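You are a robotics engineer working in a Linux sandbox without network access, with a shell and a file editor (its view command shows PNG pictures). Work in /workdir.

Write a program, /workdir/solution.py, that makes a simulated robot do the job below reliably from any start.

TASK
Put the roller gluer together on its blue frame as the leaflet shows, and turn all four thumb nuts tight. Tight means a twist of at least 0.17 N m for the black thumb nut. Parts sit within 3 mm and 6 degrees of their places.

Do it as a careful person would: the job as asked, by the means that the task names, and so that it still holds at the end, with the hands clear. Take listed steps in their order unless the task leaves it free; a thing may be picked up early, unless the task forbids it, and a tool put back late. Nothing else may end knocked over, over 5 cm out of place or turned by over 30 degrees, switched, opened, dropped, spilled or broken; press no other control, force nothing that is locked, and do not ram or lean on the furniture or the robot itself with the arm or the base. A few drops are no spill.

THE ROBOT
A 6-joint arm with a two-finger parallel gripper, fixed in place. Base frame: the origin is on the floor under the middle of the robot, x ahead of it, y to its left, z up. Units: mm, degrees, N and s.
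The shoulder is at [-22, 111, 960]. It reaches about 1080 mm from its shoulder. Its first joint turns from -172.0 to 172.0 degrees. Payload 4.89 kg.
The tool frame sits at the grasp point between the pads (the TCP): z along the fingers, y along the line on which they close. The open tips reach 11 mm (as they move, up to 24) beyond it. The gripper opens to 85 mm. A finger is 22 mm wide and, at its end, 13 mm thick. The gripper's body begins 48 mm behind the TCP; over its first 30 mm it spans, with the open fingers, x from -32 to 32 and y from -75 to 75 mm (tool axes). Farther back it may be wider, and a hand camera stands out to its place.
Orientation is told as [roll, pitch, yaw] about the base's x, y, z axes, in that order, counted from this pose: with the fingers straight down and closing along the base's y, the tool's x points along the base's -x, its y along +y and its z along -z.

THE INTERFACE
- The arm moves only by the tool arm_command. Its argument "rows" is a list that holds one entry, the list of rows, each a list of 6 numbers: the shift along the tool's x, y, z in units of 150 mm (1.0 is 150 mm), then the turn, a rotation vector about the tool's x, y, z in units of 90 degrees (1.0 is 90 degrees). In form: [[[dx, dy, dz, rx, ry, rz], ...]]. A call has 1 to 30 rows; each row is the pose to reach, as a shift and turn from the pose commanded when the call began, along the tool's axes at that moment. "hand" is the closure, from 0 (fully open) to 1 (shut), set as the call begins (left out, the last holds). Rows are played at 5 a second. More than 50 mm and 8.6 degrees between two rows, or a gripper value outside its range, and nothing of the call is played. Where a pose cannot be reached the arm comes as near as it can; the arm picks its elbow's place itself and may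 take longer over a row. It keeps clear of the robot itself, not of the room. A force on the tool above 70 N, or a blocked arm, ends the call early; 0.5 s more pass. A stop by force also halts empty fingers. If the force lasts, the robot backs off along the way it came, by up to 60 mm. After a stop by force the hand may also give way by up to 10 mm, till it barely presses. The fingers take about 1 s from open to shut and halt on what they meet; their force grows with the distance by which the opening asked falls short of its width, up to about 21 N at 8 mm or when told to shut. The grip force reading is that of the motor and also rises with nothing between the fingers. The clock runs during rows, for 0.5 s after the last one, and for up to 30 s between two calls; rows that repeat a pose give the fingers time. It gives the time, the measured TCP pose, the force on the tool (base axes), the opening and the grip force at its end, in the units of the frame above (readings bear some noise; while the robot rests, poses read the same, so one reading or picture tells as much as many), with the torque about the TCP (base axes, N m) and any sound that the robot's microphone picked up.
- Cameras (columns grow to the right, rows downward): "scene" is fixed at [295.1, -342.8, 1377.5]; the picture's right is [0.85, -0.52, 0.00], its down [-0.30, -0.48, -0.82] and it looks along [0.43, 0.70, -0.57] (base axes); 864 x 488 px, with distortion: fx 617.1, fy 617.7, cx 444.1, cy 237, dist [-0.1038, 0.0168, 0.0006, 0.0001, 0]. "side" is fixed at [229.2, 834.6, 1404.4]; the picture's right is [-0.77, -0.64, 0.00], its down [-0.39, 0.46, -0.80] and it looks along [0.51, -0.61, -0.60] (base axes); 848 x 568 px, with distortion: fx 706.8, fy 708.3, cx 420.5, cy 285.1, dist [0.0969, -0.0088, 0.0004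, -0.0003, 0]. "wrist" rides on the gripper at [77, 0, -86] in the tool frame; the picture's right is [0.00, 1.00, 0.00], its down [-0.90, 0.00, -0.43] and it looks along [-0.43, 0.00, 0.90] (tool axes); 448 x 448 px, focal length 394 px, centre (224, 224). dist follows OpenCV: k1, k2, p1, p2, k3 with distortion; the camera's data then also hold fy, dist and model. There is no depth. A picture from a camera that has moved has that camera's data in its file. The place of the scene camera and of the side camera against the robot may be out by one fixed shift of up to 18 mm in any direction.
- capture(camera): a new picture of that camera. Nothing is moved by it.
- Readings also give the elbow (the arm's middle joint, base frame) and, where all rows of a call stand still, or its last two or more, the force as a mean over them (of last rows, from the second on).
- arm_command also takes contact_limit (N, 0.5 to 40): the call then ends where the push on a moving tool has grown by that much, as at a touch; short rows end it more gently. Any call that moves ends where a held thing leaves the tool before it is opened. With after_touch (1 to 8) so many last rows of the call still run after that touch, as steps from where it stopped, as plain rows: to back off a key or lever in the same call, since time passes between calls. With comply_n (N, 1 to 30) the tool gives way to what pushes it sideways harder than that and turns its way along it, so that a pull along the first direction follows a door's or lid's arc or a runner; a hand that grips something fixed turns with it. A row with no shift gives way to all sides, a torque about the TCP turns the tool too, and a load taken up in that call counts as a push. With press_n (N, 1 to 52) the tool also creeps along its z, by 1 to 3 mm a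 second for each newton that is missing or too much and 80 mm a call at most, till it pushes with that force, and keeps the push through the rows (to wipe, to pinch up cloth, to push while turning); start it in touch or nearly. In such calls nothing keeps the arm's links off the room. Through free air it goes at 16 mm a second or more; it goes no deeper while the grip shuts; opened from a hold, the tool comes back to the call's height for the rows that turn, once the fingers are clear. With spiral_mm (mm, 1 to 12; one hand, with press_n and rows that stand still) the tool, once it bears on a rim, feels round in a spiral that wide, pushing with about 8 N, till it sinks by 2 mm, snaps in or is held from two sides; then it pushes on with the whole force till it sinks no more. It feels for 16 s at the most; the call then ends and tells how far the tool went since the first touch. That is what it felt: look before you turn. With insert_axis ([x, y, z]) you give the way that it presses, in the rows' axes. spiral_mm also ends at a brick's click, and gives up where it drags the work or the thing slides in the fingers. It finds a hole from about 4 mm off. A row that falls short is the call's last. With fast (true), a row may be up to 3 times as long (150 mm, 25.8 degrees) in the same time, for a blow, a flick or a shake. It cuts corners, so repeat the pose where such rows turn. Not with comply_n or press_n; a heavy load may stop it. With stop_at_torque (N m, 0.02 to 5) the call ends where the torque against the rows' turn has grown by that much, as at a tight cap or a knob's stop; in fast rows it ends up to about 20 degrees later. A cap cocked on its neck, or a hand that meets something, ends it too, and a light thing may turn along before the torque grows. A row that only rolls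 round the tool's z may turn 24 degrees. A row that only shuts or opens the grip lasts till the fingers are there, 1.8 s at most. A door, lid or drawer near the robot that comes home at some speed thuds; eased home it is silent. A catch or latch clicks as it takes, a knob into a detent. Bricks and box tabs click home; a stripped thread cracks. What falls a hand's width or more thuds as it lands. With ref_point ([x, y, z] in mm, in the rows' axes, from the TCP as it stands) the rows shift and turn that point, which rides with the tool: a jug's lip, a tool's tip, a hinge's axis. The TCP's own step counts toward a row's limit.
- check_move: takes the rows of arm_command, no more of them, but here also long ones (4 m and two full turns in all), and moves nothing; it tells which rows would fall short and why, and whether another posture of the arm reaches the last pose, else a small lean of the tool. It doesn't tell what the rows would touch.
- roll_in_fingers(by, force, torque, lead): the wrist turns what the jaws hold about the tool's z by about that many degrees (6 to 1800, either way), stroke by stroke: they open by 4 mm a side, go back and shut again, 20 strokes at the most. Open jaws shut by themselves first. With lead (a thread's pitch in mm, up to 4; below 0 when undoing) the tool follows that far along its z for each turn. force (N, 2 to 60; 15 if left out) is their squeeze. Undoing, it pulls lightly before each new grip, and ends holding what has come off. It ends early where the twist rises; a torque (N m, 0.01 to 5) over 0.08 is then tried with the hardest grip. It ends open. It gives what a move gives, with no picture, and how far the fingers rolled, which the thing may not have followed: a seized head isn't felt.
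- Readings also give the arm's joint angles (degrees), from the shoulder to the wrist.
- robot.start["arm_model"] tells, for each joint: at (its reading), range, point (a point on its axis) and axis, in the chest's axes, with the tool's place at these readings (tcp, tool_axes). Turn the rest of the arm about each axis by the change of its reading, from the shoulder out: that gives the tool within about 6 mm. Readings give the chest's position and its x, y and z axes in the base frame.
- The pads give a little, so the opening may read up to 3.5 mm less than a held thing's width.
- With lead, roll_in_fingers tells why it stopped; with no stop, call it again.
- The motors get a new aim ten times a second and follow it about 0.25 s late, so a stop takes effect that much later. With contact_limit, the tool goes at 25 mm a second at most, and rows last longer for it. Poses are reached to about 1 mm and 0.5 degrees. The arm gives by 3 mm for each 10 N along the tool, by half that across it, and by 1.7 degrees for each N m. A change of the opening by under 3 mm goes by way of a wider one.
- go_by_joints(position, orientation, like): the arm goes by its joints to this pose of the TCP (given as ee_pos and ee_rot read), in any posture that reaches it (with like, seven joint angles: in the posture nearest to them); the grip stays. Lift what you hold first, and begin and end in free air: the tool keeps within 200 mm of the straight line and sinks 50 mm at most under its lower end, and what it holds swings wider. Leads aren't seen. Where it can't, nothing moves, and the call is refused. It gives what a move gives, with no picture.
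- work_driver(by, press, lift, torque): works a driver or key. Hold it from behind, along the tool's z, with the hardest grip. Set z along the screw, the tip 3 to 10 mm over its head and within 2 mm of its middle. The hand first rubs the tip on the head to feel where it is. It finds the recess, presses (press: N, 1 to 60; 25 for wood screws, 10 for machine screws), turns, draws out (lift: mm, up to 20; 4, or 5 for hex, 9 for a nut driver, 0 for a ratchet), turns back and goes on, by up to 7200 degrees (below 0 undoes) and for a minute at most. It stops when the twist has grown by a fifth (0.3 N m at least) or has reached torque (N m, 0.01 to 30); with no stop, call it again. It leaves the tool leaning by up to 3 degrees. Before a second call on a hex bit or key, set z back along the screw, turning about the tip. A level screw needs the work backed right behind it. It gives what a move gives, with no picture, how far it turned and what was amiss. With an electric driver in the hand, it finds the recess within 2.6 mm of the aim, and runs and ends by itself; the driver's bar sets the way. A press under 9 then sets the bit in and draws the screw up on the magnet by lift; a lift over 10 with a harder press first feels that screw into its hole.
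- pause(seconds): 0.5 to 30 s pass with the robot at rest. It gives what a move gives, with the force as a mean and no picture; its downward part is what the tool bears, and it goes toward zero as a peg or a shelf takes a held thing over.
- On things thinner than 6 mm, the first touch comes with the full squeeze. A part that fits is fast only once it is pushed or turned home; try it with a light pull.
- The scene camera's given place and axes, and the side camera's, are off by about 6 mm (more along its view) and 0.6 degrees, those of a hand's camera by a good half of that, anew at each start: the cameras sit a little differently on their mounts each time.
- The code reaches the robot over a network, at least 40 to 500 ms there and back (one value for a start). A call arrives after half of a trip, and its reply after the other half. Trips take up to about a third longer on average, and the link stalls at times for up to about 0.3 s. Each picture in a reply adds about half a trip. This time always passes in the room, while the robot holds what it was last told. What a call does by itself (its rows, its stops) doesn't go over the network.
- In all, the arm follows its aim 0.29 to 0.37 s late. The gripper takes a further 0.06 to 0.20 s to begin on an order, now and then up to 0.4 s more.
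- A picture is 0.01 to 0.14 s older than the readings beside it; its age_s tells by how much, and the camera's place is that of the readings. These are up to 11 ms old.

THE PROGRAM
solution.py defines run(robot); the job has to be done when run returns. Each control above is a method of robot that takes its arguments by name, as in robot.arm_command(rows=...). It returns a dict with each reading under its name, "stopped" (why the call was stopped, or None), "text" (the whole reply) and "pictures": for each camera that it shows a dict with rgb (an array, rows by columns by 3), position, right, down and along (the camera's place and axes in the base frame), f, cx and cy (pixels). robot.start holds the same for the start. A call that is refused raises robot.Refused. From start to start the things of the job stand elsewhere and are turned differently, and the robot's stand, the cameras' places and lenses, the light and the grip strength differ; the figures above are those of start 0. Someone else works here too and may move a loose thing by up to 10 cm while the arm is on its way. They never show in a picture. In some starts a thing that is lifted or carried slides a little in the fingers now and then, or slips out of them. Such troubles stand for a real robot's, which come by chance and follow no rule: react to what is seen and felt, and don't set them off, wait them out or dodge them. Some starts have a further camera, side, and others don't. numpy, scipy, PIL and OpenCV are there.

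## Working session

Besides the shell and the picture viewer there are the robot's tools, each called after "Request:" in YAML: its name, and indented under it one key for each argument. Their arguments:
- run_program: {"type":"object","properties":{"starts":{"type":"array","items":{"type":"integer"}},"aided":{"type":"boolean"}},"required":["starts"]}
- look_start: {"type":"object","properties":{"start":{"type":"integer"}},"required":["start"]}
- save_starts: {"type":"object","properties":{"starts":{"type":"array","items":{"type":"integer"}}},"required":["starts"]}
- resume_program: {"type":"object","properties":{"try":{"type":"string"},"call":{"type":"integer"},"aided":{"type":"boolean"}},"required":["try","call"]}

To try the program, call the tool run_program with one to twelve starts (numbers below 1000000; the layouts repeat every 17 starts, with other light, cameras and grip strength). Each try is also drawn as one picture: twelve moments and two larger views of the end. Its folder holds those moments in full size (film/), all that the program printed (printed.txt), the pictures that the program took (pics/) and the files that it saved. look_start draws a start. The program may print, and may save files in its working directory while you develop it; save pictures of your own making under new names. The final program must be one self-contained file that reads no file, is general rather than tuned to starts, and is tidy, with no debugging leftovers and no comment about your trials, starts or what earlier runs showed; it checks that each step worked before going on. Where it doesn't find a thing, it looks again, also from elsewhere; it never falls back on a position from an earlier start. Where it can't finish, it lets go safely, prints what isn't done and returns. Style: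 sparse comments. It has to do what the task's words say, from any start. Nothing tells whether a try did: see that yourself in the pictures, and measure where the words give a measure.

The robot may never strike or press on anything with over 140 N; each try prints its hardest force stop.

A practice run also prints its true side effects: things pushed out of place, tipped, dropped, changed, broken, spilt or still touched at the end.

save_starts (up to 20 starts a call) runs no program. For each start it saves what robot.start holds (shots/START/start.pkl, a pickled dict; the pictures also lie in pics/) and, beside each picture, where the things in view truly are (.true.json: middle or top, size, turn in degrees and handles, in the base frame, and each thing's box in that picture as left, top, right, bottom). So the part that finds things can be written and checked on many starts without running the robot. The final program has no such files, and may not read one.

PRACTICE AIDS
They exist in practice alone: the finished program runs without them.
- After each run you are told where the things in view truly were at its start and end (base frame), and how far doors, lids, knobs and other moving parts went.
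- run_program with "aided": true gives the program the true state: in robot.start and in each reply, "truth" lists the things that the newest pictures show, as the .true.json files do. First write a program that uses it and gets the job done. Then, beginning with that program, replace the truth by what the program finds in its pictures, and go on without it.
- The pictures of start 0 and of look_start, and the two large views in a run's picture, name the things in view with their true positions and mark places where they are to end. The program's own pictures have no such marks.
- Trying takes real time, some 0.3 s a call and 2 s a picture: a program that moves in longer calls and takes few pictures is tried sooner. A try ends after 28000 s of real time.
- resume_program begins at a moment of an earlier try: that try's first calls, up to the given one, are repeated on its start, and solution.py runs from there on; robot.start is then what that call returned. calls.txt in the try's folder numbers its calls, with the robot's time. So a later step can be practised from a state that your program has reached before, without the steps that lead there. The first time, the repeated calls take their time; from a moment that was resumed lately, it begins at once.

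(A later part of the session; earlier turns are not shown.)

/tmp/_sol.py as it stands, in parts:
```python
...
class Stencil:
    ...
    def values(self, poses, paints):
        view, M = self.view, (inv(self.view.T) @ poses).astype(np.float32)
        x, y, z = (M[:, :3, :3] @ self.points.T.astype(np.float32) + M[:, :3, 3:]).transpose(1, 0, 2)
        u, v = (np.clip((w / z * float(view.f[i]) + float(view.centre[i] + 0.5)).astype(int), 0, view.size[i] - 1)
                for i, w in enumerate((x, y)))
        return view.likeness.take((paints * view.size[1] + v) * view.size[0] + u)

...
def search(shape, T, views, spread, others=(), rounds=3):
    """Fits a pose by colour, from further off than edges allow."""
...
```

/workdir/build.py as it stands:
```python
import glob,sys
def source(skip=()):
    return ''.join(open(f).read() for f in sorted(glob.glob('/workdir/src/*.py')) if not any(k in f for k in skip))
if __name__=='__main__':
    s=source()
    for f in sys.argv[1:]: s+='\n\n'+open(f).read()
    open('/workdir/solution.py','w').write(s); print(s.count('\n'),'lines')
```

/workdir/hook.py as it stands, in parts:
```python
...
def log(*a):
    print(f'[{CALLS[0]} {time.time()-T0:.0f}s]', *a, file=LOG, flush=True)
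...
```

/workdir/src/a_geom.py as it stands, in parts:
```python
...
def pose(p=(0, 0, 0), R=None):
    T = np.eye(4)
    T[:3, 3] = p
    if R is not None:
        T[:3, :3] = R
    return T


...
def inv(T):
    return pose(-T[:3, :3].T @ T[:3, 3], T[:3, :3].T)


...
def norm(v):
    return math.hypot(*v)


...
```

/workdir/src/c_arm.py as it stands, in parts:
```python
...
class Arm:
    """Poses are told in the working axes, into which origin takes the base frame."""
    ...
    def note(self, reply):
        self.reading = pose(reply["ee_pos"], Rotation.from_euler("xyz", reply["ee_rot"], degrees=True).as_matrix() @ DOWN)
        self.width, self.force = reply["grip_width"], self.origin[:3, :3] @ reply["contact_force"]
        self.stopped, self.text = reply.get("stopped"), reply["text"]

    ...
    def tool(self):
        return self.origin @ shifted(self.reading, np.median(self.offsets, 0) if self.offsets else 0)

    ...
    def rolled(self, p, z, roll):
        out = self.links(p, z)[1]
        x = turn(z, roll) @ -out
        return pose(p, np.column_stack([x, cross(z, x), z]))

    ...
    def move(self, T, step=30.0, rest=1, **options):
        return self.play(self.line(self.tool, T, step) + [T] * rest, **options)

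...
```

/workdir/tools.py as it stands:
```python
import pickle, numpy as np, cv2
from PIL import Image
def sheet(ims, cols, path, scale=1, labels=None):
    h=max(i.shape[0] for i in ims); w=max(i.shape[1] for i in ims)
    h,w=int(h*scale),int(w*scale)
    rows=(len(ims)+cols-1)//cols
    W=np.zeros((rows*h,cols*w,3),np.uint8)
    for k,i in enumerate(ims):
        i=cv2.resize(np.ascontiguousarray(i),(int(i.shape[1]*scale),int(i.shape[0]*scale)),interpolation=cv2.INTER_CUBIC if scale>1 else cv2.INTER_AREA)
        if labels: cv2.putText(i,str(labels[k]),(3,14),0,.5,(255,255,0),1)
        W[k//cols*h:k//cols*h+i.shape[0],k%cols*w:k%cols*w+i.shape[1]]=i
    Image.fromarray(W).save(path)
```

```bash
cd /workdir; cat > lg.sh <<'EOF'
#!/bin/bash
# lg.sh run from to : condensed log between call numbers
awk -v a=${2:-0} -v b=${3:-99999} '{n=substr($1,2)+0; if(n>=a&&n<=b) print}' /workdir/runs/$1/log.txt | sed -E 's/<step [^>]*> ?//; s/ +/ /g; s/\[ /[/g; s/ \]/]/g; s/-0\. /0 /g; s/(brass|white|red|orange|green|silver|yellow|cream|purple|black) //g; s/mean force: [^|]*\|//' | grep -v -E '^\[[0-9]+ [0-9]+s\] (= take True|= lower True|insert $|= tighten|= insert)' | cut -c1-${4:-200}
EOF
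chmod +x lg.sh; ./lg.sh 019_start19 | head -70
```

```text
[21 94s] seek
[23 106s] view 11 [0 -40 40] missing ['bridge plate']
[25 119s] view 12 [200 -30 0] missing ['bridge plate']
[27 151s] view 13 [200 170 0] missing ['bridge plate']
[29 187s] view 14 [0 190 0] missing ['bridge plate']
[31 227s] view 15 [-210 190 0] missing ['bridge plate']
[33 258s] view 16 [-210 -30 0] missing ['bridge plate']
[35 286s] view 17 [0 -40 40] missing ['bridge plate']
[37 321s] view 18 [200 -30 0] missing ['bridge plate']
[39 353s] view 19 [200 170 0] missing ['bridge plate']
[39 354s] follow [19] press roller True (0.28 0.94 0.85 sh1.0) (0.36 0.64 0.77 sh1.0) d [-0.22 0.27 -0.57] [-0.1 0 -0.]
[39 354s] follow [19] rubber buffer True (0.30 0.94 0.86 sh1.0) (0.28 0.92 0.85 sh1.0) d [0.03 -0.13 -0.] [0 0. -0.]
[41 392s] view 20 [0 190 0] missing ['bridge plate']
[41 392s] follow [20] middle bearing True (0.17 0.99 0.61 sh1.0) (0.37 0.36 0.66 sh1.0) d [-0.14 -0.18 0.] [0 0. 0.3]
[43 429s] view 21 [-210 190 0] missing ['bridge plate']
[45 461s] view 22 [-210 -30 0] missing ['bridge plate']
[47 495s] view 23 [0 -40 40] missing ['bridge plate']
[47 509s] found True <bridge plate [-42.9 -200.2 26.1]> up[0.11 -0.35 0.93]
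[47 509s] survey 20 missing [] mount [75.76 -3.24 -87.18] origin [574.06 204.81 739.8]
[47 513s] set_aside <glue roller [79.6 3.4 34.7]>
[47 516s] take <glue roller [79.6 3.4 34.7]> <plan c8 w48/61 G[4. 0. 10.] t0>
[49 530s] follow [24] glue roller True (0.75 0.90 0.92 sh1.0) d [-0.03 0.35 0.14] [-0.1 0.3 0.1]
[50 533s] play True to [85.1 5.03 44.44] err [0.47 -0.76 0.07] 0.21 f [0 -0.2 -0.6]
[51 535s] lay_down
[55 552s] play False to [-128.68 -48.13 26.63] err [-0.24 0.4 7.62] 0.28 f [-0.8 -0.7 -3.4]
[56 562s] take <glue pan [-198.1 18.1 12.]> <plan c8 w70/83 G[-8. 0. 17.] t0> .
[59 569s] follow [25] glue pan True (0.87 0.80 0.85 sh1.0) d [-0.27 0.08 0.] [0. 0. -0.1]
[60 571s] play True to [-191.21 14.53 29.08] err [-0.25 0.25 -0.58] 0.28 f [-0.8 -0.6 -0.7]
[64 583s] held 26 True (0.83 0.74 0.94 sh0.8) (0.83 0.68 0.96 sh0.8) (0.88 0.57 0.96 sh0.8) d [-0.4 0.67 0.01] [0. 0. -0.] w 69.7 frame [-0.23 -0.3 -0.03] 361 570
[64 584s] lay_down
[67 614s] play False to [-399.46 28.74 20.9] err [0.09 0.96 8.38] 0.15 f [0.2 -0.4 0.8]
[68 617s] take <glue pan [-395.9 37. 12.]> <plan c8 w70/83 G[-8. 0. 17.] t0> .
[71 621s] follow [27] glue pan True (0.92 0.78 0.88 sh1.0) d [0.21 -0.7 0.] [0. 0 -0.1]
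[72 624s] play True to [-399.72 29.32 29.08] err [-0.05 -0.02 -0.07] 0.40 f [0.3 -0.7 1.3]
[76 636s] held 28 True (0.71 0.72 0.88 sh0.8) (0.87 0.49 0.93 sh0.8) (0.73 0.69 0.88 sh0.8) (0.85 0.66 0.96 sh0.8) d [-0.5 0.69 -0.] [0 0 0.] w 69.9 frame [-0.47 -0.03 0.04] 370 570
[76 636s] lay_down
[78 663s] arm_command {} -> stopped in row 20: the held thing left the tool; the commanded pose is now the measuone
[78 663s] play False to [-420.83 31.48 44.21] err [-0.62 1.8 -0.87] 0.12 f [0.9 0.3 -0.2]
[78 663s] !! lay_down Upset 
[78 663s] !! insert Upset 
[78 663s] recover
[79 666s] lose <glue pan [-420.6 41.8 26.1]>
[80 668s] seek
[83 673s] view 29 [-421. 42. 0.] missing ['glue pan']
[85 687s] view 30 [0 -40 40] missing ['glue pan']
[85 687s] follow [30] feed plate False (0.15 0.59 0.33 sh1.0) (0.36 0.18 0.49 sh0.8) d [0. 0. 0.] [0. 0. 0.]
[85 687s] lose <feed plate [156.6 -25.3 5.]>
[87 717s] view 31 [200 -30 0] missing ['glue pan', 'feed plate']
[87 717s] follow [31] thumb nut False (-0.00 0.11 0.00 sh1.0) (-0.00 0.01 0.00 sh1.0) d [0. 0. 0.] [0. 0. 0.]
[87 717s] lose <thumb nut [257.1 -23. 8.]>
[89 793s] view 32 [200 170 0] missing ['glue pan', 'feed plate', 'thumb nut']
[91 875s] view 33 [0 190 0] missing ['glue pan', 'feed plate', 'thumb nut']
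[93 987s] view 34 [-210 190 0] missing ['glue pan', 'feed plate', 'thumb nut']
[93 987s] follow [34] middle bearing False (-0.00 0.00 0.00 sh1.0) (0.00 0.03 0.00 sh1.0) d [0. 0. 0.] [0. 0. 0.]
[93 987s] lose <middle bearing [-138.2 249.5 20.5]>
[93 1088s] found True <middle bearing [-430.7 294.4 16.6]> up[-0.95 0.3 -0.05]
[95 1109s] view 35 [-210 -30 0] missing ['glue pan', 'feed plate', 'thumb nut']
[97 1214s] view 36 [-421. 42. 0.] missing ['glue pan', 'feed plate', 'thumb nut']
[97 1214s] follow [36] top bearing False (0.01 0.29 0.12 sh1.0) (0.01 0.34 0.24 sh1.0) d [0. 0. 0.] [0. 0. 0.]
[97 1214s] lose <top bearing [-271.4 -22.1 10.5]>
[99 1307s] view 37 [0 -40 40] missing ['glue pan', 'top bearing', 'feed plate', 'thumb nut']
[99 1307s] follow [37] middle bearing False (0.00 0.18 0.00 sh1.0) (0.00 0.17 0.00 sh1.0) d [0. 0. 0.] [0. 0. 0.]
[99 1308s] lose <middle bearing [79.9 -90.4 20.5]>
[99 1308s] follow [37] bridge plate False (0.14 0.26 0.23 sh1.0) (0.28 0.46 0.29 sh1.0) d [0. 0. 0.] [0. 0. 0.]
[99 1308s] lose <bridge plate [-42.9 -200.2 26.1]>
[101 1424s] view 38 [200 -30 0] missing ['glue pan', 'top bearing', 'bridge plate', 'feed plate', 'middle bearing', 'thumb nut']
[101 1424s] follow [38] rubber buffer False (0.00 0.18 0.00 sh1.0) (0.00 0.14 0.00 sh1.0) d [0. 0. 0.] [0. 0. 0.]
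[101 1424s] lose <rubber buffer [223.8 -138.3 5.]>
[101 1424s] follow [38] thumb nut False (-0.04 0.31 0.00 sh1.0) (0.26 0.43 0.00 sh0.2) d [0. 0. 0.] [0. 0. 0.]
[101 1424s] lose <thumb nut [265.4 -129.4 8.]>
```

```bash
cd /workdir && ./lg.sh 019_start20 160; echo; ./lg.sh 019_start24 262
```

```text
[161 512s] follow [41] bridge plate True (0.82 0.95 0.90 sh1.0) d [-0.11 0.22 -0.] [0. 0. -0.1]
[162 514s] play True to [216.76 143.1 39.64] err [1.43 -0.63 -1.34] 0.14 f [0.4 -0.4 -0.4]
[166 524s] held 42 True (0.69 0.85 0.99 sh0.7) (0.73 0.79 0.97 sh0.7) (0.69 0.79 0.99 sh0.7) (0.69 0.79 0.99 sh0.7) d [-0.03 -0.53 0.] [0 0. 0.] w 11.9 frame [-0.12 0 -0.03] 267 489
[166 524s] lower . 0
[167 528s] play True to [0.33 -0.59 143.] err [-0.51 -0.21 2.19] 0.17 f [0.5 -0.9 0.6]
[167 528s] at [-0.49 -0.22 -0.31] shift [-0.08 -0.02 -0.]
[171 535s] follow [43] bridge plate True (0.84 0.82 0.98 sh0.9) d [0.33 -0.42 -0.59] [0.5 0.1 0.2]
[171 535s] ACCEPT 10 bridge plate [0.44 -0.5 -0.34]
[171 536s] take <rubber buffer [147.4 -56. 5.]> <plan c4 w18/31 G[0. 0. 22.] t0> .
[173 540s] follow [44] rubber buffer True (0.78 0.96 0.60 sh1.0) d [0.56 0.02 0.] [0. 0 0.]
[174 543s] play True to [147.99 -55.97 26.5] err [-0.82 -0.1 -1.18] 0.28 f [0.1 0.3 -1.2]
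[175 544s] lay_down
[175 546s] !! lay_down Unfinished no room to lay down the rubber buffer
[175 546s] !! insert Unfinished no room to lay down the rubber buffer
[175 546s] withdraw
[175 546s] lay_down
[175 547s] !! lay_down Unfinished no room to lay down the rubber buffer
[176 551s] play False to [147.16 -56.06 -174.57] err [0.1 0. 199.8] 0.00 f [0.4 -0.4 0.6]
[178 555s] END done 10

[262 965s] play True to [-81.29 -83.63 26.5] err [-1.09 0.02 0.78] 0.09 f [-0.7 0.3 0.2]
[266 975s] held 62 True (0.74 0.85 0.84 sh1.0) (0.74 0.82 0.81 sh1.0) (0.75 0.84 0.80 sh1.0) d [-0.41 0.62 0.] [0 0 -0.] w 16.8 frame [-0.39 -0.02 -0.03] 272 329
[266 975s] lower . 0
[267 978s] play True to [52.64 18.21 139.79] err [-0.26 0.5 1.91] 0.23 f [-1.2 0.4 2.2]
[267 978s] at [-0.27 0.59 -0.59] shift [-0.34 -0.03 -0.]
[271 984s] follow [63] rubber buffer True (0.78 0.97 0.90 sh0.9) d [-1.1 0.19 -1.8] [-0.6 0.1 0.]
[271 985s] ACCEPT 11 rubber buffer [-0.98 -0.31 -0.02]
[271 986s] take <rubber buffer [184.1 237.4 5.]> <plan c8 w18/31 G[0. 0. 22.] t0> .
[273 991s] follow [64] rubber buffer True (0.92 0.95 0.87 sh1.0) d [-0.28 0.24 -0.] [0. 0 -0.]
[274 993s] play True to [183.78 237.59 26.5] err [-1.51 0.32 -0.96] 0.40 f [-0.6 -0.3 0.3]
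[275 994s] lay_down
[275 996s] !! lay_down Unfinished no room to lay down the rubber buffer
[275 996s] !! insert Unfinished no room to lay down the rubber buffer
[275 996s] withdraw
[275 996s] lay_down
[275 997s] !! lay_down Unfinished no room to lay down the rubber buffer
[276 1000s] play False to [182.37 237.91 -174.36] err [0. 0. 200.] 0.10 f [0.3 0.7 0.7]
[278 1003s] END done 11
```

```bash
cd /workdir && cat > vw.py <<'EOF'
# vw.py run n n n ... : sheet of saved views (overlay if there is one)
import sys,glob,pickle,numpy as np,cv2
from PIL import Image
from tools import sheet
run=sys.argv[1]; ims=[]; ns=[int(a) for a in sys.argv[2:]]
for n in ns:
    o=glob.glob(f'runs/{run}/o{n:03d}.jpg'); v=glob.glob(f'runs/{run}/v{n:03d}_*.pkl')
    if o and not any('seek' in f for f in v): im=cv2.resize(np.array(Image.open(o[0])),(448,448),interpolation=cv2.INTER_AREA)
    elif v: im=np.clip(pickle.load(open(v[0],'rb'))['rgb'].astype('f4'),0,255).astype('u1')
    else: im=np.array(Image.open(sorted(glob.glob(f'runs/{run}/pics/*wrist.png'))[n]).convert('RGB'))
    ims.append(im)
sheet(ims,min(3,len(ims)),'/tmp/a.png',labels=ns)
EOF
python vw.py 019_start19 26 28 29 30 11 23; sed -n '/^.78 /,/^.81 /p' runs/019_start19/log.txt | cut -c1-400 | head -3; ls runs/019_start19/film
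```

```text
[78 663s]    arm_command {} -> stopped in row 20: the held thing left the tool; the commanded pose is now the measured one
[78 663s]       play False to [-420.83   31.48   44.21] err [-0.62  1.8  -0.87] 0.12 f [ 0.9  0.3 -0.2]
[78 663s]   !! lay_down Upset 
00_0s.png
01_32s.png
02_71s.png
03_138s.png
04_204s.png
05_295s.png
06_362s.png
07_456s.png
08_557s.png
09_724s.png
10_926s.png
11_1122s.png
```

View /tmp/a.png

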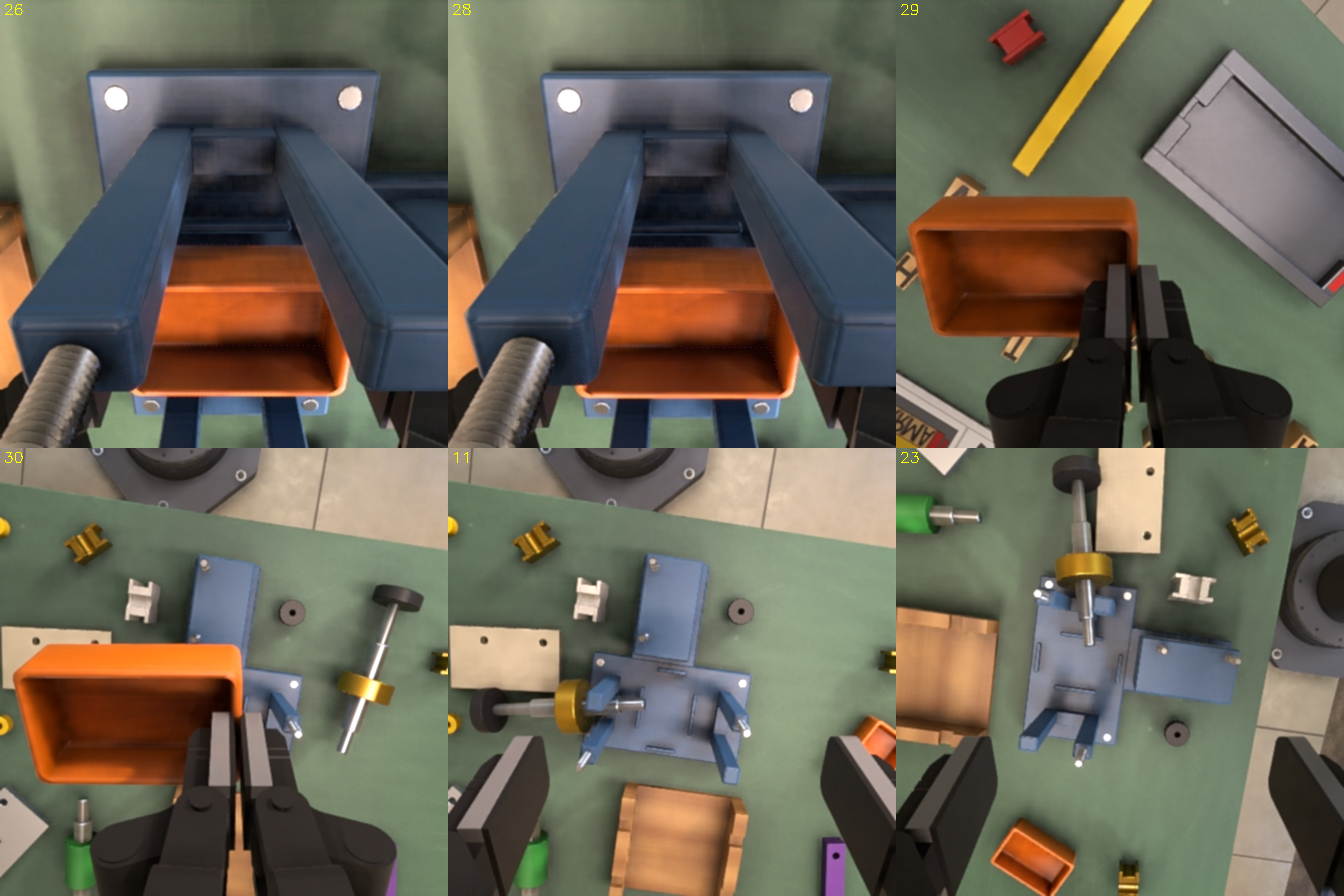

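```bash
cd /workdir && ls runs/019_start19/pics | head -8; cat runs/019_start19/pics/003_wrist.json | head -c 600; echo; cat t4.py; ./lg.sh 019_start29 | grep -E 'ACCEPT|REJECT|take <|lay_down|survey|spiral|lose|recover|found|uncover|set_aside|False' | cut -c1-150 | head -90
```

```text
000_scene.json
000_scene.png
000_side.json
000_side.png
000_wrist.json
000_wrist.png
002_wrist.json
002_wrist.png

from dev import *
import sys
def setup(s):
    sh=ld.shots(s); mount=GIVEN_MOUNT.copy(); V=[View(p,flat(0,0,-BENCH),mount,w) for n,p,T,w in sh]
    P=max(blobs(V[0],'blue',75,30),key=lambda b:b[0])[1]
    c=scan(FRAME,V[0],[flat(P[0],P[1],0,a)@flat(0,25,0) for a in range(0,360,15)],24)
    F,sc=search(FRAME,c[0][1],V[:5],leeway((5,5,3),(0,0,4)))
    F,su=calibrate(mount,F,V[:5],(8,6,4,3,2)); F,su=calibrate(mount,F,V,(4,3,2,2,1.5,1.5))
    for v in V: v.tool=inv(F)@v.tool
    B=Bench(); T,sc2=search(CRADLE,flat(-30,130,0),V,leeway((12,12,0),(0,0,4)),B.things); T,a,b=refine(CRADLE,T,V,ON_BENCH,B.things); B.things.append(Thing(CRADLE,T))
    return B,V,flat(0,0,BENCH)@F,(sc,su,sc2,a/b)
if __name__=='__main__':
  K={k.name:k for k in KINDS}
  for s in eval(sys.argv[1]):
    t=time.time(); B,V,F,q=setup(s); t1=time.time(); B.stock(V); t2=time.time(); msg=[]
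    for tr in ld.truth(s):
        k=K[tr['name']]; c=apply(inv(F),tr['centre']); cand=B.loose(k)
        if not cand: msg.append('MISSING '+k.name); continue
        th=min(cand,key=lambda x:norm(x.T[:3,3]-c)); e=norm(apply(th.T,(13.5*(k is GLUE_ROLLER),0,0))-c); per=360 if k in(GLUE_ROLLER,FEED) else 180
        ya=0 if k.spin is Z else (yaw_of((F@th.T)[:,0])-tr['yaw']+per/2)%per-per/2
        if e>2.5 or abs(ya)>3: msg.append(f'{k.name} off {e:.1f} yaw {ya:.0f}')
    S=[Sighting(th.kind,th.T,V,ON_BENCH,B.others(th),(1.5,)) for th in B.loose()]
    print(s,np.round(q,2),F[:3,3].round(1),len(B.loose()),msg,'worst',[(th.kind.paint,np.round([x.colour,x.edges,x.ground,x.share],2).tolist()) for x,th in sorted(zip(S,B.loose()),key=lambda a:a[0].merit)[:2]],round(t1-t,1),round(t2-t1,1),flush=True)
[23 114s] found False <lower bearing [-54.8 55.7 10.5]> up[0 0 1.]
[23 114s] survey 20 missing [] mount [74.85 -0.07 -89.2] origin [775. 355.26 740.28]
[23 144s] take <glue pan [-224.4 178.4 12.]> <plan c93 w70/83 G[-31. 0. 19.] t35> .
[28 163s] = take False
[31 178s] take <glue pan [-205.6 198.2 12.]> <plan c95 w70/83 G[-31. 0. 19.] t35> .
[38 200s] = take False
[41 205s] follow [16] glue pan False (-0.01 0.05 0.82 sh1.0) (0.00 0.00 0.99 sh1.0) d [0. 0. 0.] [0. 0. 0.]
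[41 205s] lose <glue pan [-205.6 198.9 12.]>
[41 206s] found False <glue pan [-209.4 127.1 12.]> up[0 0 1.]
[41 213s] take <glue pan [-209.4 127.1 12.]> <plan c57 w70/83 G[-12. 0. 20.] t30> .
[45 223s] lay_down
[48 249s] play False to [186.21 -123.05 24.07] err [-0.63 -0.74 7.2] 0.28 f [-0.2 -0.4 1.7]
[49 252s] set_aside <glue roller [69. 68.1 23.9]>
[49 253s] take <glue roller [69. 68.1 23.9]> <plan c11 w17/30 G[0. 0. 37.] t0>
[54 261s] lay_down
[57 275s] play False to [-268.6 -95.77 53.47] err [-0.47 0.11 8.11] 0.18 f [-0.3 -0.5 -2.8]
[58 278s] take <glue pan [187.3 -112.7 12.]> <plan c8 w70/83 G[-8. 0. 17.] t0> .
[70 303s] play False to [6.63 0.09 38.58] err [0.28 0.2 8.82] 0.31 f [-0.3 -0.2 -0.1]
[71 307s] arm_command {'press_n': 5, 'spiral_mm': 2.5, 'insert_axis': [-0.007205438609150348, 0.0012777685687663314, 0.9999732241224931]} ->  the tool
[72 309s] play False to [8.5 -0.81 38.58] err [0. 0. 3.92] 0.00 f [0.5 0.5 0.9]
[76 314s] ACCEPT 1 glue pan [0.28 0. -0.09]
[76 321s] take <lower bearing [-99.4 -80.7 10.5]> <plan c9 w19/32 G[0. 0. 24.] t0> .
[82 333s] recover
[83 334s] lose <lower bearing [-98. -79.3 84.5]>
[84 335s] play False to [-96.61 -79.77 131.06] err [0 -0.1 -25.1] 0.00 f [-0.6 -0.3 0.1]
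[87 341s] found False <lower bearing [-85.9 -86.2 10.5]> up[0. 0 1.]
[87 347s] take <lower bearing [-85.9 -86.2 10.5]> <plan c19 w19/32 G[0. -22. 24.] t0> .
[104 400s] ACCEPT 2 lower bearing [-0.74 0.33 0.02]
[104 404s] take <lower bearing [-54.8 55.7 10.5]> <plan c31 w19/26 G[0. -17. 31.] t15> .
[115 435s] play False to [51.7 -21.85 59.54] err [-0.41 -0.3 81.67] 0.42 f [-0.1 -1.2 -1.1]
[116 449s] arm_command {'press_n': 5, 'spiral_mm': 2.5, 'insert_axis': [0.2667720596309699, -0.0015344347012650264, 0.9637584312006808]} ->  hardest p
[117 452s] play False to [51.01 -21.89 59.54] err [0.26 -0.06 2.27] 0.20 f [0.3 -0.1 1.2]
[121 457s] ACCEPT 3 lower bearing [-0.88 0.16 0.11]
[121 459s] take <glue roller [-268.5 -95.8 23.9]> <plan c4 w48/61 G[0. 0. 13.] t0> .
[134 484s] ACCEPT 4 glue roller [-1.42 0.16 -0.63]
[134 492s] take <middle bearing [-138.5 -0.6 20.5]> <plan c5 w19/32 G[0. 0. 34.] t0> .
[141 511s] held 38 False (0.29 0.86 0.98 sh1.0) (0.27 0.49 0.99 sh1.0) d [0. 0. 0.] [0. 0. 0.] w 19.0 frame [-0.17 -0.22 -0.01] 416 557
[144 518s] held 39 False (0.25 0.83 0.98 sh1.0) (0.25 0.45 0.96 sh1.0) d [0. 0. 0.] [0. 0. 0.] w 19.0 frame [-0.18 -0.07 -0.02] 402 551
[147 524s] held 40 False (0.29 0.88 0.97 sh1.0) (0.25 0.47 0.98 sh1.0) d [0. 0. 0.] [0. 0. 0.] w 19.0 frame [0.03 -0.27 -0.01] 429 559
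[150 530s] held 41 False (0.26 0.81 0.95 sh1.0) (0.22 0.61 0.98 sh1.0) d [0. 0. 0.] [0. 0. 0.] w 19.0 frame [-0.16 -0.06 -0.02] 403 552
[153 535s] held 42 False (0.31 0.85 0.99 sh1.0) (0.32 0.85 0.99 sh1.0) d [0. 0. 0.] [0. 0. 0.] w 19.0 frame [0.07 -0.21 0.01] 420 550
[156 541s] held 43 False (0.29 0.83 0.98 sh1.0) (0.23 0.56 0.98 sh1.0) d [0. 0. 0.] [0. 0. 0.] w 19.0 frame [-0.22 -0.61 -0.01] 397 532
[159 547s] held 44 False (0.31 0.85 0.98 sh1.0) (0.22 0.62 0.99 sh1.0) d [0. 0. 0.] [0. 0. 0.] w 19.0 frame [0. -0.23 0.] 398 547
[162 554s] held 45 False (0.25 0.87 0.98 sh1.0) (0.28 0.46 0.93 sh1.0) d [0. 0. 0.] [0. 0. 0.] w 19.0 frame [0.09 -0.3 -0.01] 410 549
[162 554s] lay_down
[165 570s] play False to [-75.86 -100.19 44.53] err [-0.29 1.86 7.88] 0.33 f [-0.6 -0.2 0.1]
[166 580s] take <middle bearing [-76.3 -98.3 20.5]> <plan c0 w19/32 G[0. 0. 34.] t0> .
[174 598s] held 47 False (0.23 0.86 0.99 sh1.0) (0.31 0.87 0.99 sh1.0) d [0. 0. 0.] [0. 0. 0.] w 19.1 frame [-0.19 -0.18 -0.01] 407 550
[177 604s] held 48 False (0.32 0.88 0.99 sh1.0) (0.19 0.55 0.99 sh1.0) d [0. 0. 0.] [0. 0. 0.] w 19.1 frame [0.03 -0.22 0.01] 394 565
[180 611s] held 49 False (0.25 0.87 0.99 sh1.0) (0.33 0.87 0.96 sh1.0) d [0. 0. 0.] [0. 0. 0.] w 19.1 frame [0.02 -0.13 0.01] 434 552
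[183 617s] held 50 False (0.26 0.85 0.98 sh1.0) (0.18 0.57 0.97 sh1.0) d [0. 0. 0.] [0. 0. 0.] w 19.1 frame [-0.17 -0.14 0.01] 417 564
[186 623s] held 51 False (0.31 0.87 0.98 sh1.0) (0.32 0.86 0.98 sh1.0) d [0. 0. 0.] [0. 0. 0.] w 19.1 frame [-0.05 -0.36 0.] 410 551
[189 629s] held 52 False (0.34 0.87 0.97 sh1.0) (0.33 0.87 0.97 sh1.0) d [0. 0. 0.] [0. 0. 0.] w 19.1 frame [-0.05 -0.06 0.] 418 545
[193 642s] play False to [-51.71 -0.39 96.5] err [0.47 -0.92 17.89] 0.53 f [-1.3 1.9 1.]
[194 676s] arm_command {'press_n': 5, 'spiral_mm': 2.5, 'insert_axis': [0.011744144706290802, -0.010251453995572134, 0.999878483994977]} ->  the tool 
[195 678s] play False to [-52.46 -0.39 96.5] err [0. 0.1 6.6] 0.17 f [1.9 -1.4 2.8]
[195 678s] = lower False
[198 684s] held 54 False (0.33 0.87 0.98 sh1.0) (0.34 0.87 0.98 sh1.0) d [0. 0. 0.] [0. 0. 0.] w 19.1 frame [-0.06 -0.06 -0.] 411 549
[198 684s] lay_down
[201 697s] play False to [-75.57 -100.26 46.] err [1.21 -0.67 8.1] 0.35 f [0.8 -0.3 0.1]
[202 705s] take <middle bearing [-74.7 -100.5 20.5]> <plan c0 w19/32 G[0. 0. 34.] t0> .
[210 725s] held 56 False (0.32 0.85 0.98 sh1.0) (0.29 0.69 0.99 sh1.0) d [0. 0. 0.] [0. 0. 0.] w 19.0 frame [-0.05 0.04 0.01] 387 549
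[213 732s] held 57 False (0.32 0.86 0.99 sh1.0) (0.34 0.86 0.98 sh1.0) d [0. 0. 0.] [0. 0. 0.] w 19.0 frame [-0.09 -0.3 0.] 411 552
[216 738s] held 58 False (0.31 0.86 0.97 sh1.0) (0.31 0.84 0.97 sh1.0) d [0. 0. 0.] [0. 0. 0.] w 19.0 frame [-0.08 -0.13 -0.01] 426 552
[219 744s] held 59 False (0.32 0.87 0.99 sh1.0) (0.31 0.86 0.99 sh1.0) d [0. 0. 0.] [0. 0. 0.] w 19.0 frame [-0.03 0.21 0.01] 426 553
[222 750s] held 60 False (0.27 0.85 0.98 sh1.0) (0.27 0.80 0.98 sh1.0) d [0. 0. 0.] [0. 0. 0.] w 19.0 frame [-0.18 -0.31 -0.] 421 544
[225 756s] held 61 False (0.30 0.87 0.98 sh1.0) (0.24 0.57 0.99 sh1.0) d [0. 0. 0.] [0. 0. 0.] w 19.0 frame [0.01 -0.3 0.01] 411 558
[228 763s] held 62 False (0.31 0.86 0.99 sh1.0) (0.31 0.86 0.99 sh1.0) d [0. 0. 0.] [0. 0. 0.] w 19.0 frame [-0.08 -0.26 0.] 421 557
[231 771s] held 63 False (0.29 0.86 0.99 sh1.0) (0.28 0.85 0.99 sh1.0) d [0. 0. 0.] [0. 0. 0.] w 19.0 frame [-0.05 0.03 -0.01] 369 529
[231 771s] lay_down
[234 787s] play False to [-76.09 -99.65 45.1] err [1.53 0.02 7.9] 0.07 f [0.6 -0.7 -0.1]
[235 795s] take <middle bearing [-74.5 -100. 20.5]> <plan c0 w19/32 G[0. 0. 34.] t0> .
[244 817s] play False to [-52.06 -0.23 97.2] err [-0.22 -0.04 61.89] 0.36 f [1.7 0.3 -0.]
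[245 825s] arm_command {'press_n': 5, 'spiral_mm': 2.5, 'insert_axis': [0.0030257444788848484, -0.005009527303248771, 0.9999828746066334]} ->  the too
[246 827s] play False to [-52.27 -0.7 97.2] err [0. 0. 6.89] 0.10 f [0.4 0 1.1]
[246 827s] = lower False
[250 839s] play False to [-51.82 -0.36 97.2] err [-0.85 -0.84 6.89] 0.22 f [1.6 0.6 0.8]
[251 847s] arm_command {'press_n': 5, 'spiral_mm': 2.5, 'insert_axis': [-0.0004543327117482335, -0.003255253073004287, 0.9999945984400203]} ->  the to
[252 849s] play False to [-52.67 -0.2 97.2] err [0. 0. 6.79] 0.00 f [0 0.7 -0.2]
[252 849s] = lower False
[255 855s] held 67 False (0.25 0.85 0.91 sh1.0) (0.29 0.86 0.91 sh1.0) d [0. 0. 0.] [0. 0. 0.] w 19.0 frame [-0.28 -0.19 -0.01] 406 548
[259 866s] play False to [-51.77 -0.19 97.2] err [0.31 -0.01 6.89] 0.28 f [0.8 -0.8 2.]
[260 877s] arm_command {'press_n': 5, 'spiral_mm': 2.5, 'insert_axis': [-0.005692921030433169, -0.005002761731664396, 0.9999712811002108]} ->  the too
[261 879s] play False to [-52.27 -0.3 97.2] err [-0.1 0. 6.79] 0.00 f [-0.2 0.5 1.]
[261 879s] = lower False
[264 887s] held 69 False (0.23 0.87 0.97 sh1.0) (0.27 0.88 0.95 sh1.0) d [0. 0. 0.] [0. 0. 0.] w 19.0 frame [0.04 -0.35 0.] 432 554
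[264 887s] lay_down
[267 900s] play False to [-75.78 -100.03 46.7] err [0.32 -0.61 8.] 0.37 f [-0.4 -0.4 0.3]
[268 908s] take <middle bearing [-75.6 -100.6 20.5]> <plan c0 w19/32 G[0. 0. 34.] t0> .
[276 926s] held 71 False (0.22 0.80 0.97 sh1.0) (0.31 0.79 0.99 sh1.0) d [0. 0. 0.] [0. 0. 0.] w 18.9 frame [-0.06 -0.2 0.] 421 562cat: runs/019_start19/pics/003_wrist.json: No such file or directory
```

```bash
cd /workdir && ./lg.sh 019_start29 23 45 | cut -c1-170; ./lg.sh 019_start29 277 | grep -v 'held .* False' | grep -E 'ACCEPT|REJECT|lay_down|spiral|lose|recover|found|False| at ' | sed -E "s/arm_command.*->//" | cut -c1-190 | head -50
```

```text
[23 112s] view 11 [0 -40 40] missing ['lower bearing']
[23 113s] follow [11] lower bearing True (0.29 0.96 0.91 sh1.0) (0.29 0.96 0.91 sh1.0) d [0.09 -0.17 0.] [0. 0 0.6]
[23 114s] found False <lower bearing [-54.8 55.7 10.5]> up[0 0 1.]
[23 114s] survey 20 missing [] mount [74.85 -0.07 -89.2] origin [775. 355.26 740.28]
[23 144s] take <glue pan [-224.4 178.4 12.]> <plan c93 w70/83 G[-31. 0. 19.] t35> .
[25 156s] follow [12] glue pan True (0.79 0.80 0.94 sh1.0) d [-0.19 -0.17 0.] [0. 0. 0.]
[26 159s] play True to [-215.8 148.81 31.44] err [1.56 2.72 11.3] 1.10 f [-0.2 0.2 -0.7]
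[28 163s] = take False
[28 163s] seek
[31 168s] view 13 [-225. 178. 0.] missing []
[31 168s] follow [13] glue pan True (0.14 0.22 0.65 sh1.0) (0.77 0.74 0.74 sh1.0) d [19.04 20.01 -0.] [0 0 4.5]
[31 178s] take <glue pan [-205.6 198.2 12.]> <plan c95 w70/83 G[-31. 0. 19.] t35> .
[33 185s] follow [14] glue pan True (0.85 0.76 0.65 sh1.0) d [-0.29 0.67 0.] [0. 0 -0.3]
[35 193s] follow [15] glue pan True (0.79 0.75 0.65 sh1.0) d [0.23 -0.01 0.] [0. 0 -0.1]
[36 196s] play True to [-194.29 169.12 33.07] err [0.43 0.8 7.66] 0.41 f [-0.5 0. -0.2]
[38 200s] = take False
[38 200s] seek
[41 205s] view 16 [-206. 199. 0.] missing []
[41 205s] follow [16] glue pan False (-0.01 0.05 0.82 sh1.0) (0.00 0.00 0.99 sh1.0) d [0. 0. 0.] [0. 0. 0.]
[41 205s] lose <glue pan [-205.6 198.9 12.]>
[41 206s] found False <glue pan [-209.4 127.1 12.]> up[0 0 1.]
[41 213s] take <glue pan [-209.4 127.1 12.]> <plan c57 w70/83 G[-12. 0. 20.] t30> .
[43 218s] follow [17] glue pan True (0.82 0.76 0.70 sh1.0) d [-0.31 -0.41 -0.] [0. 0. -0.]
[44 220s] play True to [-205.7 115.64 32.33] err [-1.88 0.74 -0.65] 0.34 f [-0.3 0.2 -0.1]
[45 223s] lay_down
[297 964s] lay_down
[300 981s] play False to [-75.27 -102.06 46.4] err [-0.28 -0.37 8.1] 0.32 f [-0.1 0.3 -0.6]
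[313 1020s] play False to [-51.78 -0.88 98.8] err [0.17 0.25 26.09] 0.26 f [0.1 -1. -1.2]
[314 1039s]   the tool went since the first touch: [0.1, 1.1, -0.1] | 
[315 1041s] play False to [-52.84 -0.6 98.8] err [0. 0. 6.9] 0.10 f [-0.5 0.3 0.6]
[315 1041s] = lower False
[315 1041s] at [-0.64 0.01 4.39] shift [0.02 -0.2 0.]
[333 1074s] lay_down
[336 1087s] play False to [-75.58 -100.56 48.3] err [0.16 0.42 15.] 0.22 f [-0.4 -0.2 0.6]
[347 1110s] recover
[348 1111s] lose <middle bearing [-74.5 -100.2 73.6]>
[349 1111s] play False to [-75.06 -98.7 131.01] err [0. 0. -25.] 0.00 f [-0.6 0.2 0.]
[355 1152s] found False <middle bearing [-78.6 -102.2 20.5]> up[0 0. 1.]
[369 1198s] play False to [-51.75 -2.29 94.5] err [-0.29 -0.62 7.] 0.14 f [-0.7 0.9 0.2]
[370 1215s]   the tool went since the first touch: [0.3, 0.7, -4.3] |
[371 1219s] play False to [-52.75 -2.21 94.5] err [0. 0 2.7] 0.00 f [0.6 -0.1 1.4]
[371 1219s] at [-0.85 -0.1 0.19] shift [-0.02 -0.26 -0.]
[375 1225s] ACCEPT 5 middle bearing [-1.23 -0.09 -0.02]
[379 1243s] lay_down
[382 1260s] play False to [-144.62 -38.66 46.03] err [-1.7 -2.98 7.66] 0.12 f [1.4 -0.3 0.4]
[392 1289s] play False to [51.95 0.24 95.6] err [-1.02 -0.64 51.74] 0.68 f [2.1 2. -0.4]
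[393 1307s]   the tool went since the first touch: [1.7, -1.4, -42.2] | 
[394 1309s] play False to [52.35 1.46 95.6] err [0.1 0 2.84] 0.10 f [-0.3 0 0.6]
[394 1309s] at [-0.1 0.39 0.37] shift [-0.12 -0.31 -0.]
[398 1315s] ACCEPT 6 middle bearing [-0.05 -0.14 -0.03]
[406 1339s] play False to [-0.04 0.01 119.21] err [3.04 -0.17 4.91] 0.57 f [0.1 2.2 -0.1]
[407 1375s]   the tool went since the first touch: [2.0, 5.1, -3.9] | har
[408 1378s] at [-1.76 1.02 -1.68] shift [-0.02 -0.2 0.]
[412 1384s] ACCEPT 7 press roller [-1.68 -0.34 -0.17]
[420 1414s] play False to [-52.03 3.28 119.94] err [0.25 -0.65 19.96] 0.24 f [-2.3 1.8 -0.6]
[421 1423s]   the tool went since the first touch: [1.0, 0.5, -12.8] 
[422 1427s] play False to [-52. 3.64 119.94] err [0. 0. 6.06] 0.10 f [0.4 -0.5 0.6]
[422 1427s] = lower False
[422 1427s] at [0.19 0.04 3.6] shift [-0.12 -0.22 -0.]
[426 1441s] play False to [-52.07 3.29 119.94] err [0.17 -0.15 6.06] 0.04 f [-0.5 0.2 0.2]
[427 1501s]   the tool went since the first touch: [-0.5, 0.3, 0.4] | 
[428 1505s] play False to [-52.2 2.74 119.94] err [-0.1 0.1 5.96] 0.14 f [0.3 0.2 0.5]
[428 1505s] = lower False
[428 1505s] at [0.13 -0.28 3.44] shift [-0.16 -0.2 -0.]
[432 1520s] play False to [-51.93 3.32 119.94] err [0.33 -0.18 6.36] 0.28 f [-0.1 0.3 0.6]
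[433 1555s]   the tool went since the first touch: [0.7, 1.1, -4.1] | 
[434 1558s] at [-0.73 0.63 -0.43] shift [-0.03 -0.17 -0.]
[438 1564s] ACCEPT 8 top bearing [-0.64 0.26 0.06]
[442 1579s] lay_down
[445 1595s] play False to [-140.32 -29.48 27.09] err [-0.92 -0.14 7.71] 0.21 f [0.3 -0.2 0.6]
[455 1620s] play False to [52.25 0.01 118.] err [-0.74 0.01 20.24] 0.40 f [-0.1 1.1 1.]
[456 1626s]   the tool went since the first touch: [0.3, 0.1, -17.9] 
[457 1628s] at [-0.42 0.4 -0.66] shift [-0.01 -0.25 0.]
[461 1634s] ACCEPT 9 top bearing [-0.2 -0.31 -0.12]
[471 1658s] at [0.55 -0.54 -0.01] shift [-0.28 -0.05 -0.]
```

```bash
cd /workdir && cat > x.py <<'EOF'
import pickle,glob,re,numpy as np
np.set_printoptions(suppress=True,precision=2,linewidth=200)
for r in ('019_start29','019_start24','019_start20','015_start1'):
    d=pickle.load(open(sorted(glob.glob(f'runs/{r}/state*.pkl'))[-1],'rb')); o=np.array(d['arm'][2]); o-=np.median(o,0); n=np.linalg.norm(o,axis=1)
    print(r,len(o),o.std(0),np.percentile(n,[50,90,100]),np.argsort(-n)[:3])
    L=open(f'runs/{r}/log.txt').read().split('\n'); A=[];B=[]
    for i,l in enumerate(L):
        m=re.search(r'play (True|False) to \[(.*?)\] err \[(.*?)\]',l)
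        if m:
            e=np.array(m.group(3).split(),float)
            if 'take True' in L[i+1]: A.append(e)
            if ' lower ' in L[i-1] and '=' not in L[i-1]: B.append(e)
    print(' pick',np.array(A).std(0),np.abs(A).max(0),'lower',np.array(B)[:,:2].std(0), np.array(B)[:,:2].round(1).tolist())
EOF
python x.py; ./lg.sh 019_start29 399 407 | cut -c1-220;  ./lg.sh 019_start29 122 134 | cut -c1-220
```

```text
019_start29 118 [0.16 0.16 0.19] [0.25 0.41 0.65] [ 12  96 114]
 pick [1.19 1.16 1.36] [2.24 3.38 2.96] lower [0.94 0.55] [[0.3, 0.2], [2.0, 1.6], [1.0, -0.3], [-0.8, -0.1], [-0.3, -0.3], [-0.4, -0.3], [-0.0, 0.5], [0.5, -0.9], [-0.2, -0.0], [-0.8, -0.8], [0.3, -0.0], [0.2, 0.2], [-0.3, -0.6], [-1.0, -0.6], [3.0, -0.2], [0.2, -0.6], [0.2, -0.2], [0.3, -0.2], [-0.7, 0.0], [0.6, -0.6]]
019_start24 64 [0.19 0.2  0.16] [0.29 0.48 0.58] [32 44 43]
 pick [0.69 1.05 0.98] [1.51 2.06 1.75] lower [0.76 0.46] [[-0.6, 0.2], [0.4, -0.3], [0.3, 0.7], [-1.3, 0.8], [-0.1, 0.4], [-0.0, 0.4], [0.4, 0.8], [-0.6, 0.7], [2.1, 0.1], [-1.1, -0.2], [-0.1, 0.9], [0.7, 1.3], [0.3, 0.6], [-0.1, -0.3], [0.0, 1.2], [-0.3, 0.5]]
019_start20 44 [0.2  0.18 0.18] [0.31 0.45 0.51] [42 12 24]
 pick [1.09 0.93 0.77] [2.07 2.12 1.6 ] lower [0.43 0.72] [[0.0, 0.6], [-0.8, 2.1], [-0.1, -0.6], [0.3, 0.1], [-0.1, -0.4], [0.8, 0.3], [0.1, -0.0], [-0.1, 0.4], [0.6, 0.4], [-0.3, -0.8], [-0.1, 0.1], [-0.5, -0.2]]
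015_start1 53 [0.15 0.14 0.15] [0.22 0.35 0.5 ] [17 36 18]
 pick [0.56 0.47 0.41] [1.05 1.25 1.01] lower [0.46 0.28] [[-1.1, -0.2], [0.0, 0.7], [-0.0, 0.2], [-0.3, 0.7], [-0.2, 0.5], [1.1, 0.0], [-0.3, 0.4], [-0.1, 0.3], [-0.3, -0.2], [-0.5, 0.3], [0.4, 0.1], [-0.1, 0.6], [0.1, 0.4], [-0.4, 0.4], [0.1, 0.6]]
[400 1321s] follow [102] press roller True (0.72 0.94 0.98 sh1.0) d [-0.34 0.56 -1.92] [0. 0.6 0.2]
[401 1324s] play True to [74.11 -153.34 46.54] err [1.65 0.46 2.96] 0.30 f [-0.9 -0.2 0.2]
[405 1335s] held 103 True (0.66 0.97 0.99 sh0.9) (0.64 0.97 0.99 sh0.9) (0.60 0.96 0.99 sh0.9) d [-0.38 0.06 -0.] [0. 0 -0.] w 43.9 frame [-0.02 -0.24 0.01] 439 501
[405 1335s] lower . 0
[406 1339s] play False to [-0.04 0.01 119.21] err [3.04 -0.17 4.91] 0.57 f [0.1 2.2 -0.1]
[407 1375s] arm_command {'press_n': 5, 'spiral_mm': 2.5, 'insert_axis': [0.00826163682622292, 0.007207380301488149, 0.9999398977069276]} ->  the tool went since the first touch: [2.0, 5.1, -3.9] | har
[124 464s] follow [34] glue roller True (0.81 0.96 0.97 sh1.0) d [0.8 0.72 -0.69] [-1.5 0.9 -0.]
[125 465s] play True to [-267.5 -94.76 36.63] err [0.61 1.39 -0.63] 0.37 f [-0.2 0.3 0.4]
[129 475s] held 35 True (0.78 0.89 0.99 sh0.8) (0.74 0.89 0.99 sh0.8) (0.73 0.85 0.99 sh0.8) d [-0.68 0.15 0.] [0 0 -0.] w 47.2 frame [0. -0.02 -0.] 452 692
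[129 475s] lower . 0
[130 479s] play True to [1. -0.18 55.46] err [-0.03 0.53 1.46] 0.15 f [1.5 0.1 1.7]
[130 479s] at [-0.06 0.54 -1.04] shift [0.02 0. -0.]
[134 484s] follow [36] glue roller True (0.55 0.92 0.99 sh1.0) (0.64 0.92 0.98 sh0.9) d [-1.39 0.16 -0.69] [0. 0 0.]
[134 484s] ACCEPT 4 glue roller [-1.42 0.16 -0.63]
[134 492s] take <middle bearing [-138.5 -0.6 20.5]> <plan c5 w19/32 G[0. 0. 34.] t0> .
```

```bash
cd /workdir && cat > exp3.py <<'EOF'
def run(robot):
    np.set_printoptions(suppress=True, precision=2, linewidth=200)
    arm=Arm(robot); rng=np.random.default_rng(1)
    arm.move(arm.rolled(np.array([700,300,230.]),-Z,0),30)
    C=[arm.tool.copy()]; out={}
    def go(ps,**k):
        rows=[[float(v) for v in np.r_[(inv(C[0])@pose(p,C[0][:3,:3]))[:3,3]/150,0,0,0]] for p in ps]
        arm.note(robot.arm_command(rows=[rows],**k)); C[0]=pose(ps[-1],C[0][:3,:3]); return (arm.tool-C[0])[:3,3]
    H=C[0][:3,3].copy()
    for rep in range(8):
        for name,tail in (('none',[]),('20/5',[20,15,10,5]),('12/2',[12,10,8,6,4,2]),('40/5',[40,35,30,25,20,15,10,5]),('rest',None)):
            a=rng.uniform(0,6.28); far=H+(90*math.cos(a),90*math.sin(a),40)
            top=H+Z*(tail[0] if tail else 0)
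            ps=list(np.linspace(C[0][:3,3],far,5)[1:])+list(np.linspace(far,top,4)[1:])+[H+Z*h for h in (tail or [])[1:]]+[H]*(8 if tail is None else 2)
            e1=go(ps); e2=go([H-3*Z,H-6*Z,H-6*Z],contact_limit=5); e3=go([H-Z*h for h in (11,16,21,26,31,31)],contact_limit=5)
            out.setdefault(name,[]).append([e1,e2,e3])
    m=np.mean([np.mean(v,(0,1)) for v in out.values()],0); print('mean',m)
    for k,v in out.items():
        v=np.array(v)-m; r=lambda x:np.sqrt((x**2).mean()).round(2)
        print(k,'e1',r(v[:,0]),'e2',r(v[:,1]),'e3',r(v[:,2]),'e2-e1',r(v[:,1]-v[:,0]),'e3-e1',r(v[:,2]-v[:,0]),'e3-e2',r(v[:,2]-v[:,1]))
EOF
python build.py exp3.py
```

```text
1571 lines
```

Request:
run_program:
  starts: [29]
  aided: true

```text
start 29: the program ran to its end; ended at 267 s after 121 calls; force stops 0; side effects: none; picture: runs/020_start29/film.png
truly, at the start (base frame, mm): brass lower bearing middle [831.0, 410.0, 750.0], turned 4.0 degrees; brass lower bearing middle [695.0, 455.0, 750.0], turned -16.0 degrees; white middle bearing middle [774.0, 494.0, 760.0], turned -142.0 degrees; white middle bearing middle [784.0, 628.0, 760.0], turned -146.0 degrees; red top bearing middle [692.0, 564.0, 750.0], turned -76.0 degrees; red top bearing middle [830.0, 567.0, 750.0], turned -156.0 degrees; orange glue pan middle [953.0, 579.0, 752.0], turned 17.0 degrees; brass glue roller middle [843.0, 300.0, 764.0], turned 92.0 degrees; green press roller middle [621.0, 281.0, 756.0], turned 85.0 degrees; silver bridge plate middle [922.0, 168.0, 753.0], turned -5.0 degrees; yellow rubber buffer middle [813.0, 179.0, 745.0], turned 96.0 degrees; yellow rubber buffer middle [1011.0, 276.0, 745.0], turned 78.0 degrees; cream feed plate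 middle [936.0, 266.0, 745.0], turned -94.0 degrees; purple guide bar middle [969.0, 482.0, 747.0], turned -88.0 degrees; black thumb nut middle [740.0, 164.0, 748.0], turned -34.0 degrees; black thumb nut middle [696.0, 267.0, 748.0], turned 49.0 degrees
truly, at the end (base frame, mm): brass lower bearing middle [831.0, 410.0, 750.0], turned 4.0 degrees; brass lower bearing middle [695.0, 455.0, 750.0], turned -16.0 degrees; white middle bearing middle [774.0, 494.0, 760.0], turned -142.0 degrees; white middle bearing middle [784.0, 628.0, 760.0], turned -146.0 degrees; red top bearing middle [692.0, 564.0, 750.0], turned -76.0 degrees; red top bearing middle [830.0, 567.0, 750.0], turned -156.0 degrees; orange glue pan middle [953.0, 579.0, 752.0], turned 17.0 degrees; brass glue roller middle [843.0, 300.0, 764.0], turned 92.0 degrees; green press roller middle [621.0, 281.0, 756.0], turned 85.0 degrees; silver bridge plate middle [922.0, 168.0, 753.0], turned -5.0 degrees; yellow rubber buffer middle [813.0, 179.0, 745.0], turned 96.0 degrees; yellow rubber buffer middle [1011.0, 276.0, 745.0], turned 78.0 degrees; cream feed plate middle [936.0, 266.0, 745.0], turned -94.0 degrees; purple guide bar middle [969.0, 482.0, 747.0], turned -88.0 degrees; black thumb nut middle [740.0, 164.0, 748.0], turned -34.0 degrees; black thumb nut middle [696.0, 267.0, 748.0], turned 49.0 degrees
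mean [ 0.74  0.4  -0.22]
none e1 1.38 e2 0.75 e3 0.58 e2-e1 1.13 e3-e1 1.36 e3-e2 0.75
20/5 e1 0.77 e2 0.62 e3 0.55 e2-e1 0.68 e3-e1 0.87 e3-e2 0.8
12/2 e1 0.6 e2 0.67 e3 0.49 e2-e1 0.62 e3-e1 0.82 e3-e2 0.83
40/5 e1 0.61 e2 0.6 e3 0.66 e2-e1 0.58 e3-e1 0.98 e3-e2 0.96
rest e1 1.55 e2 0.94 e3 0.63 e2-e1 0.9 e3-e1 1.52 e3-e2 0.94
```

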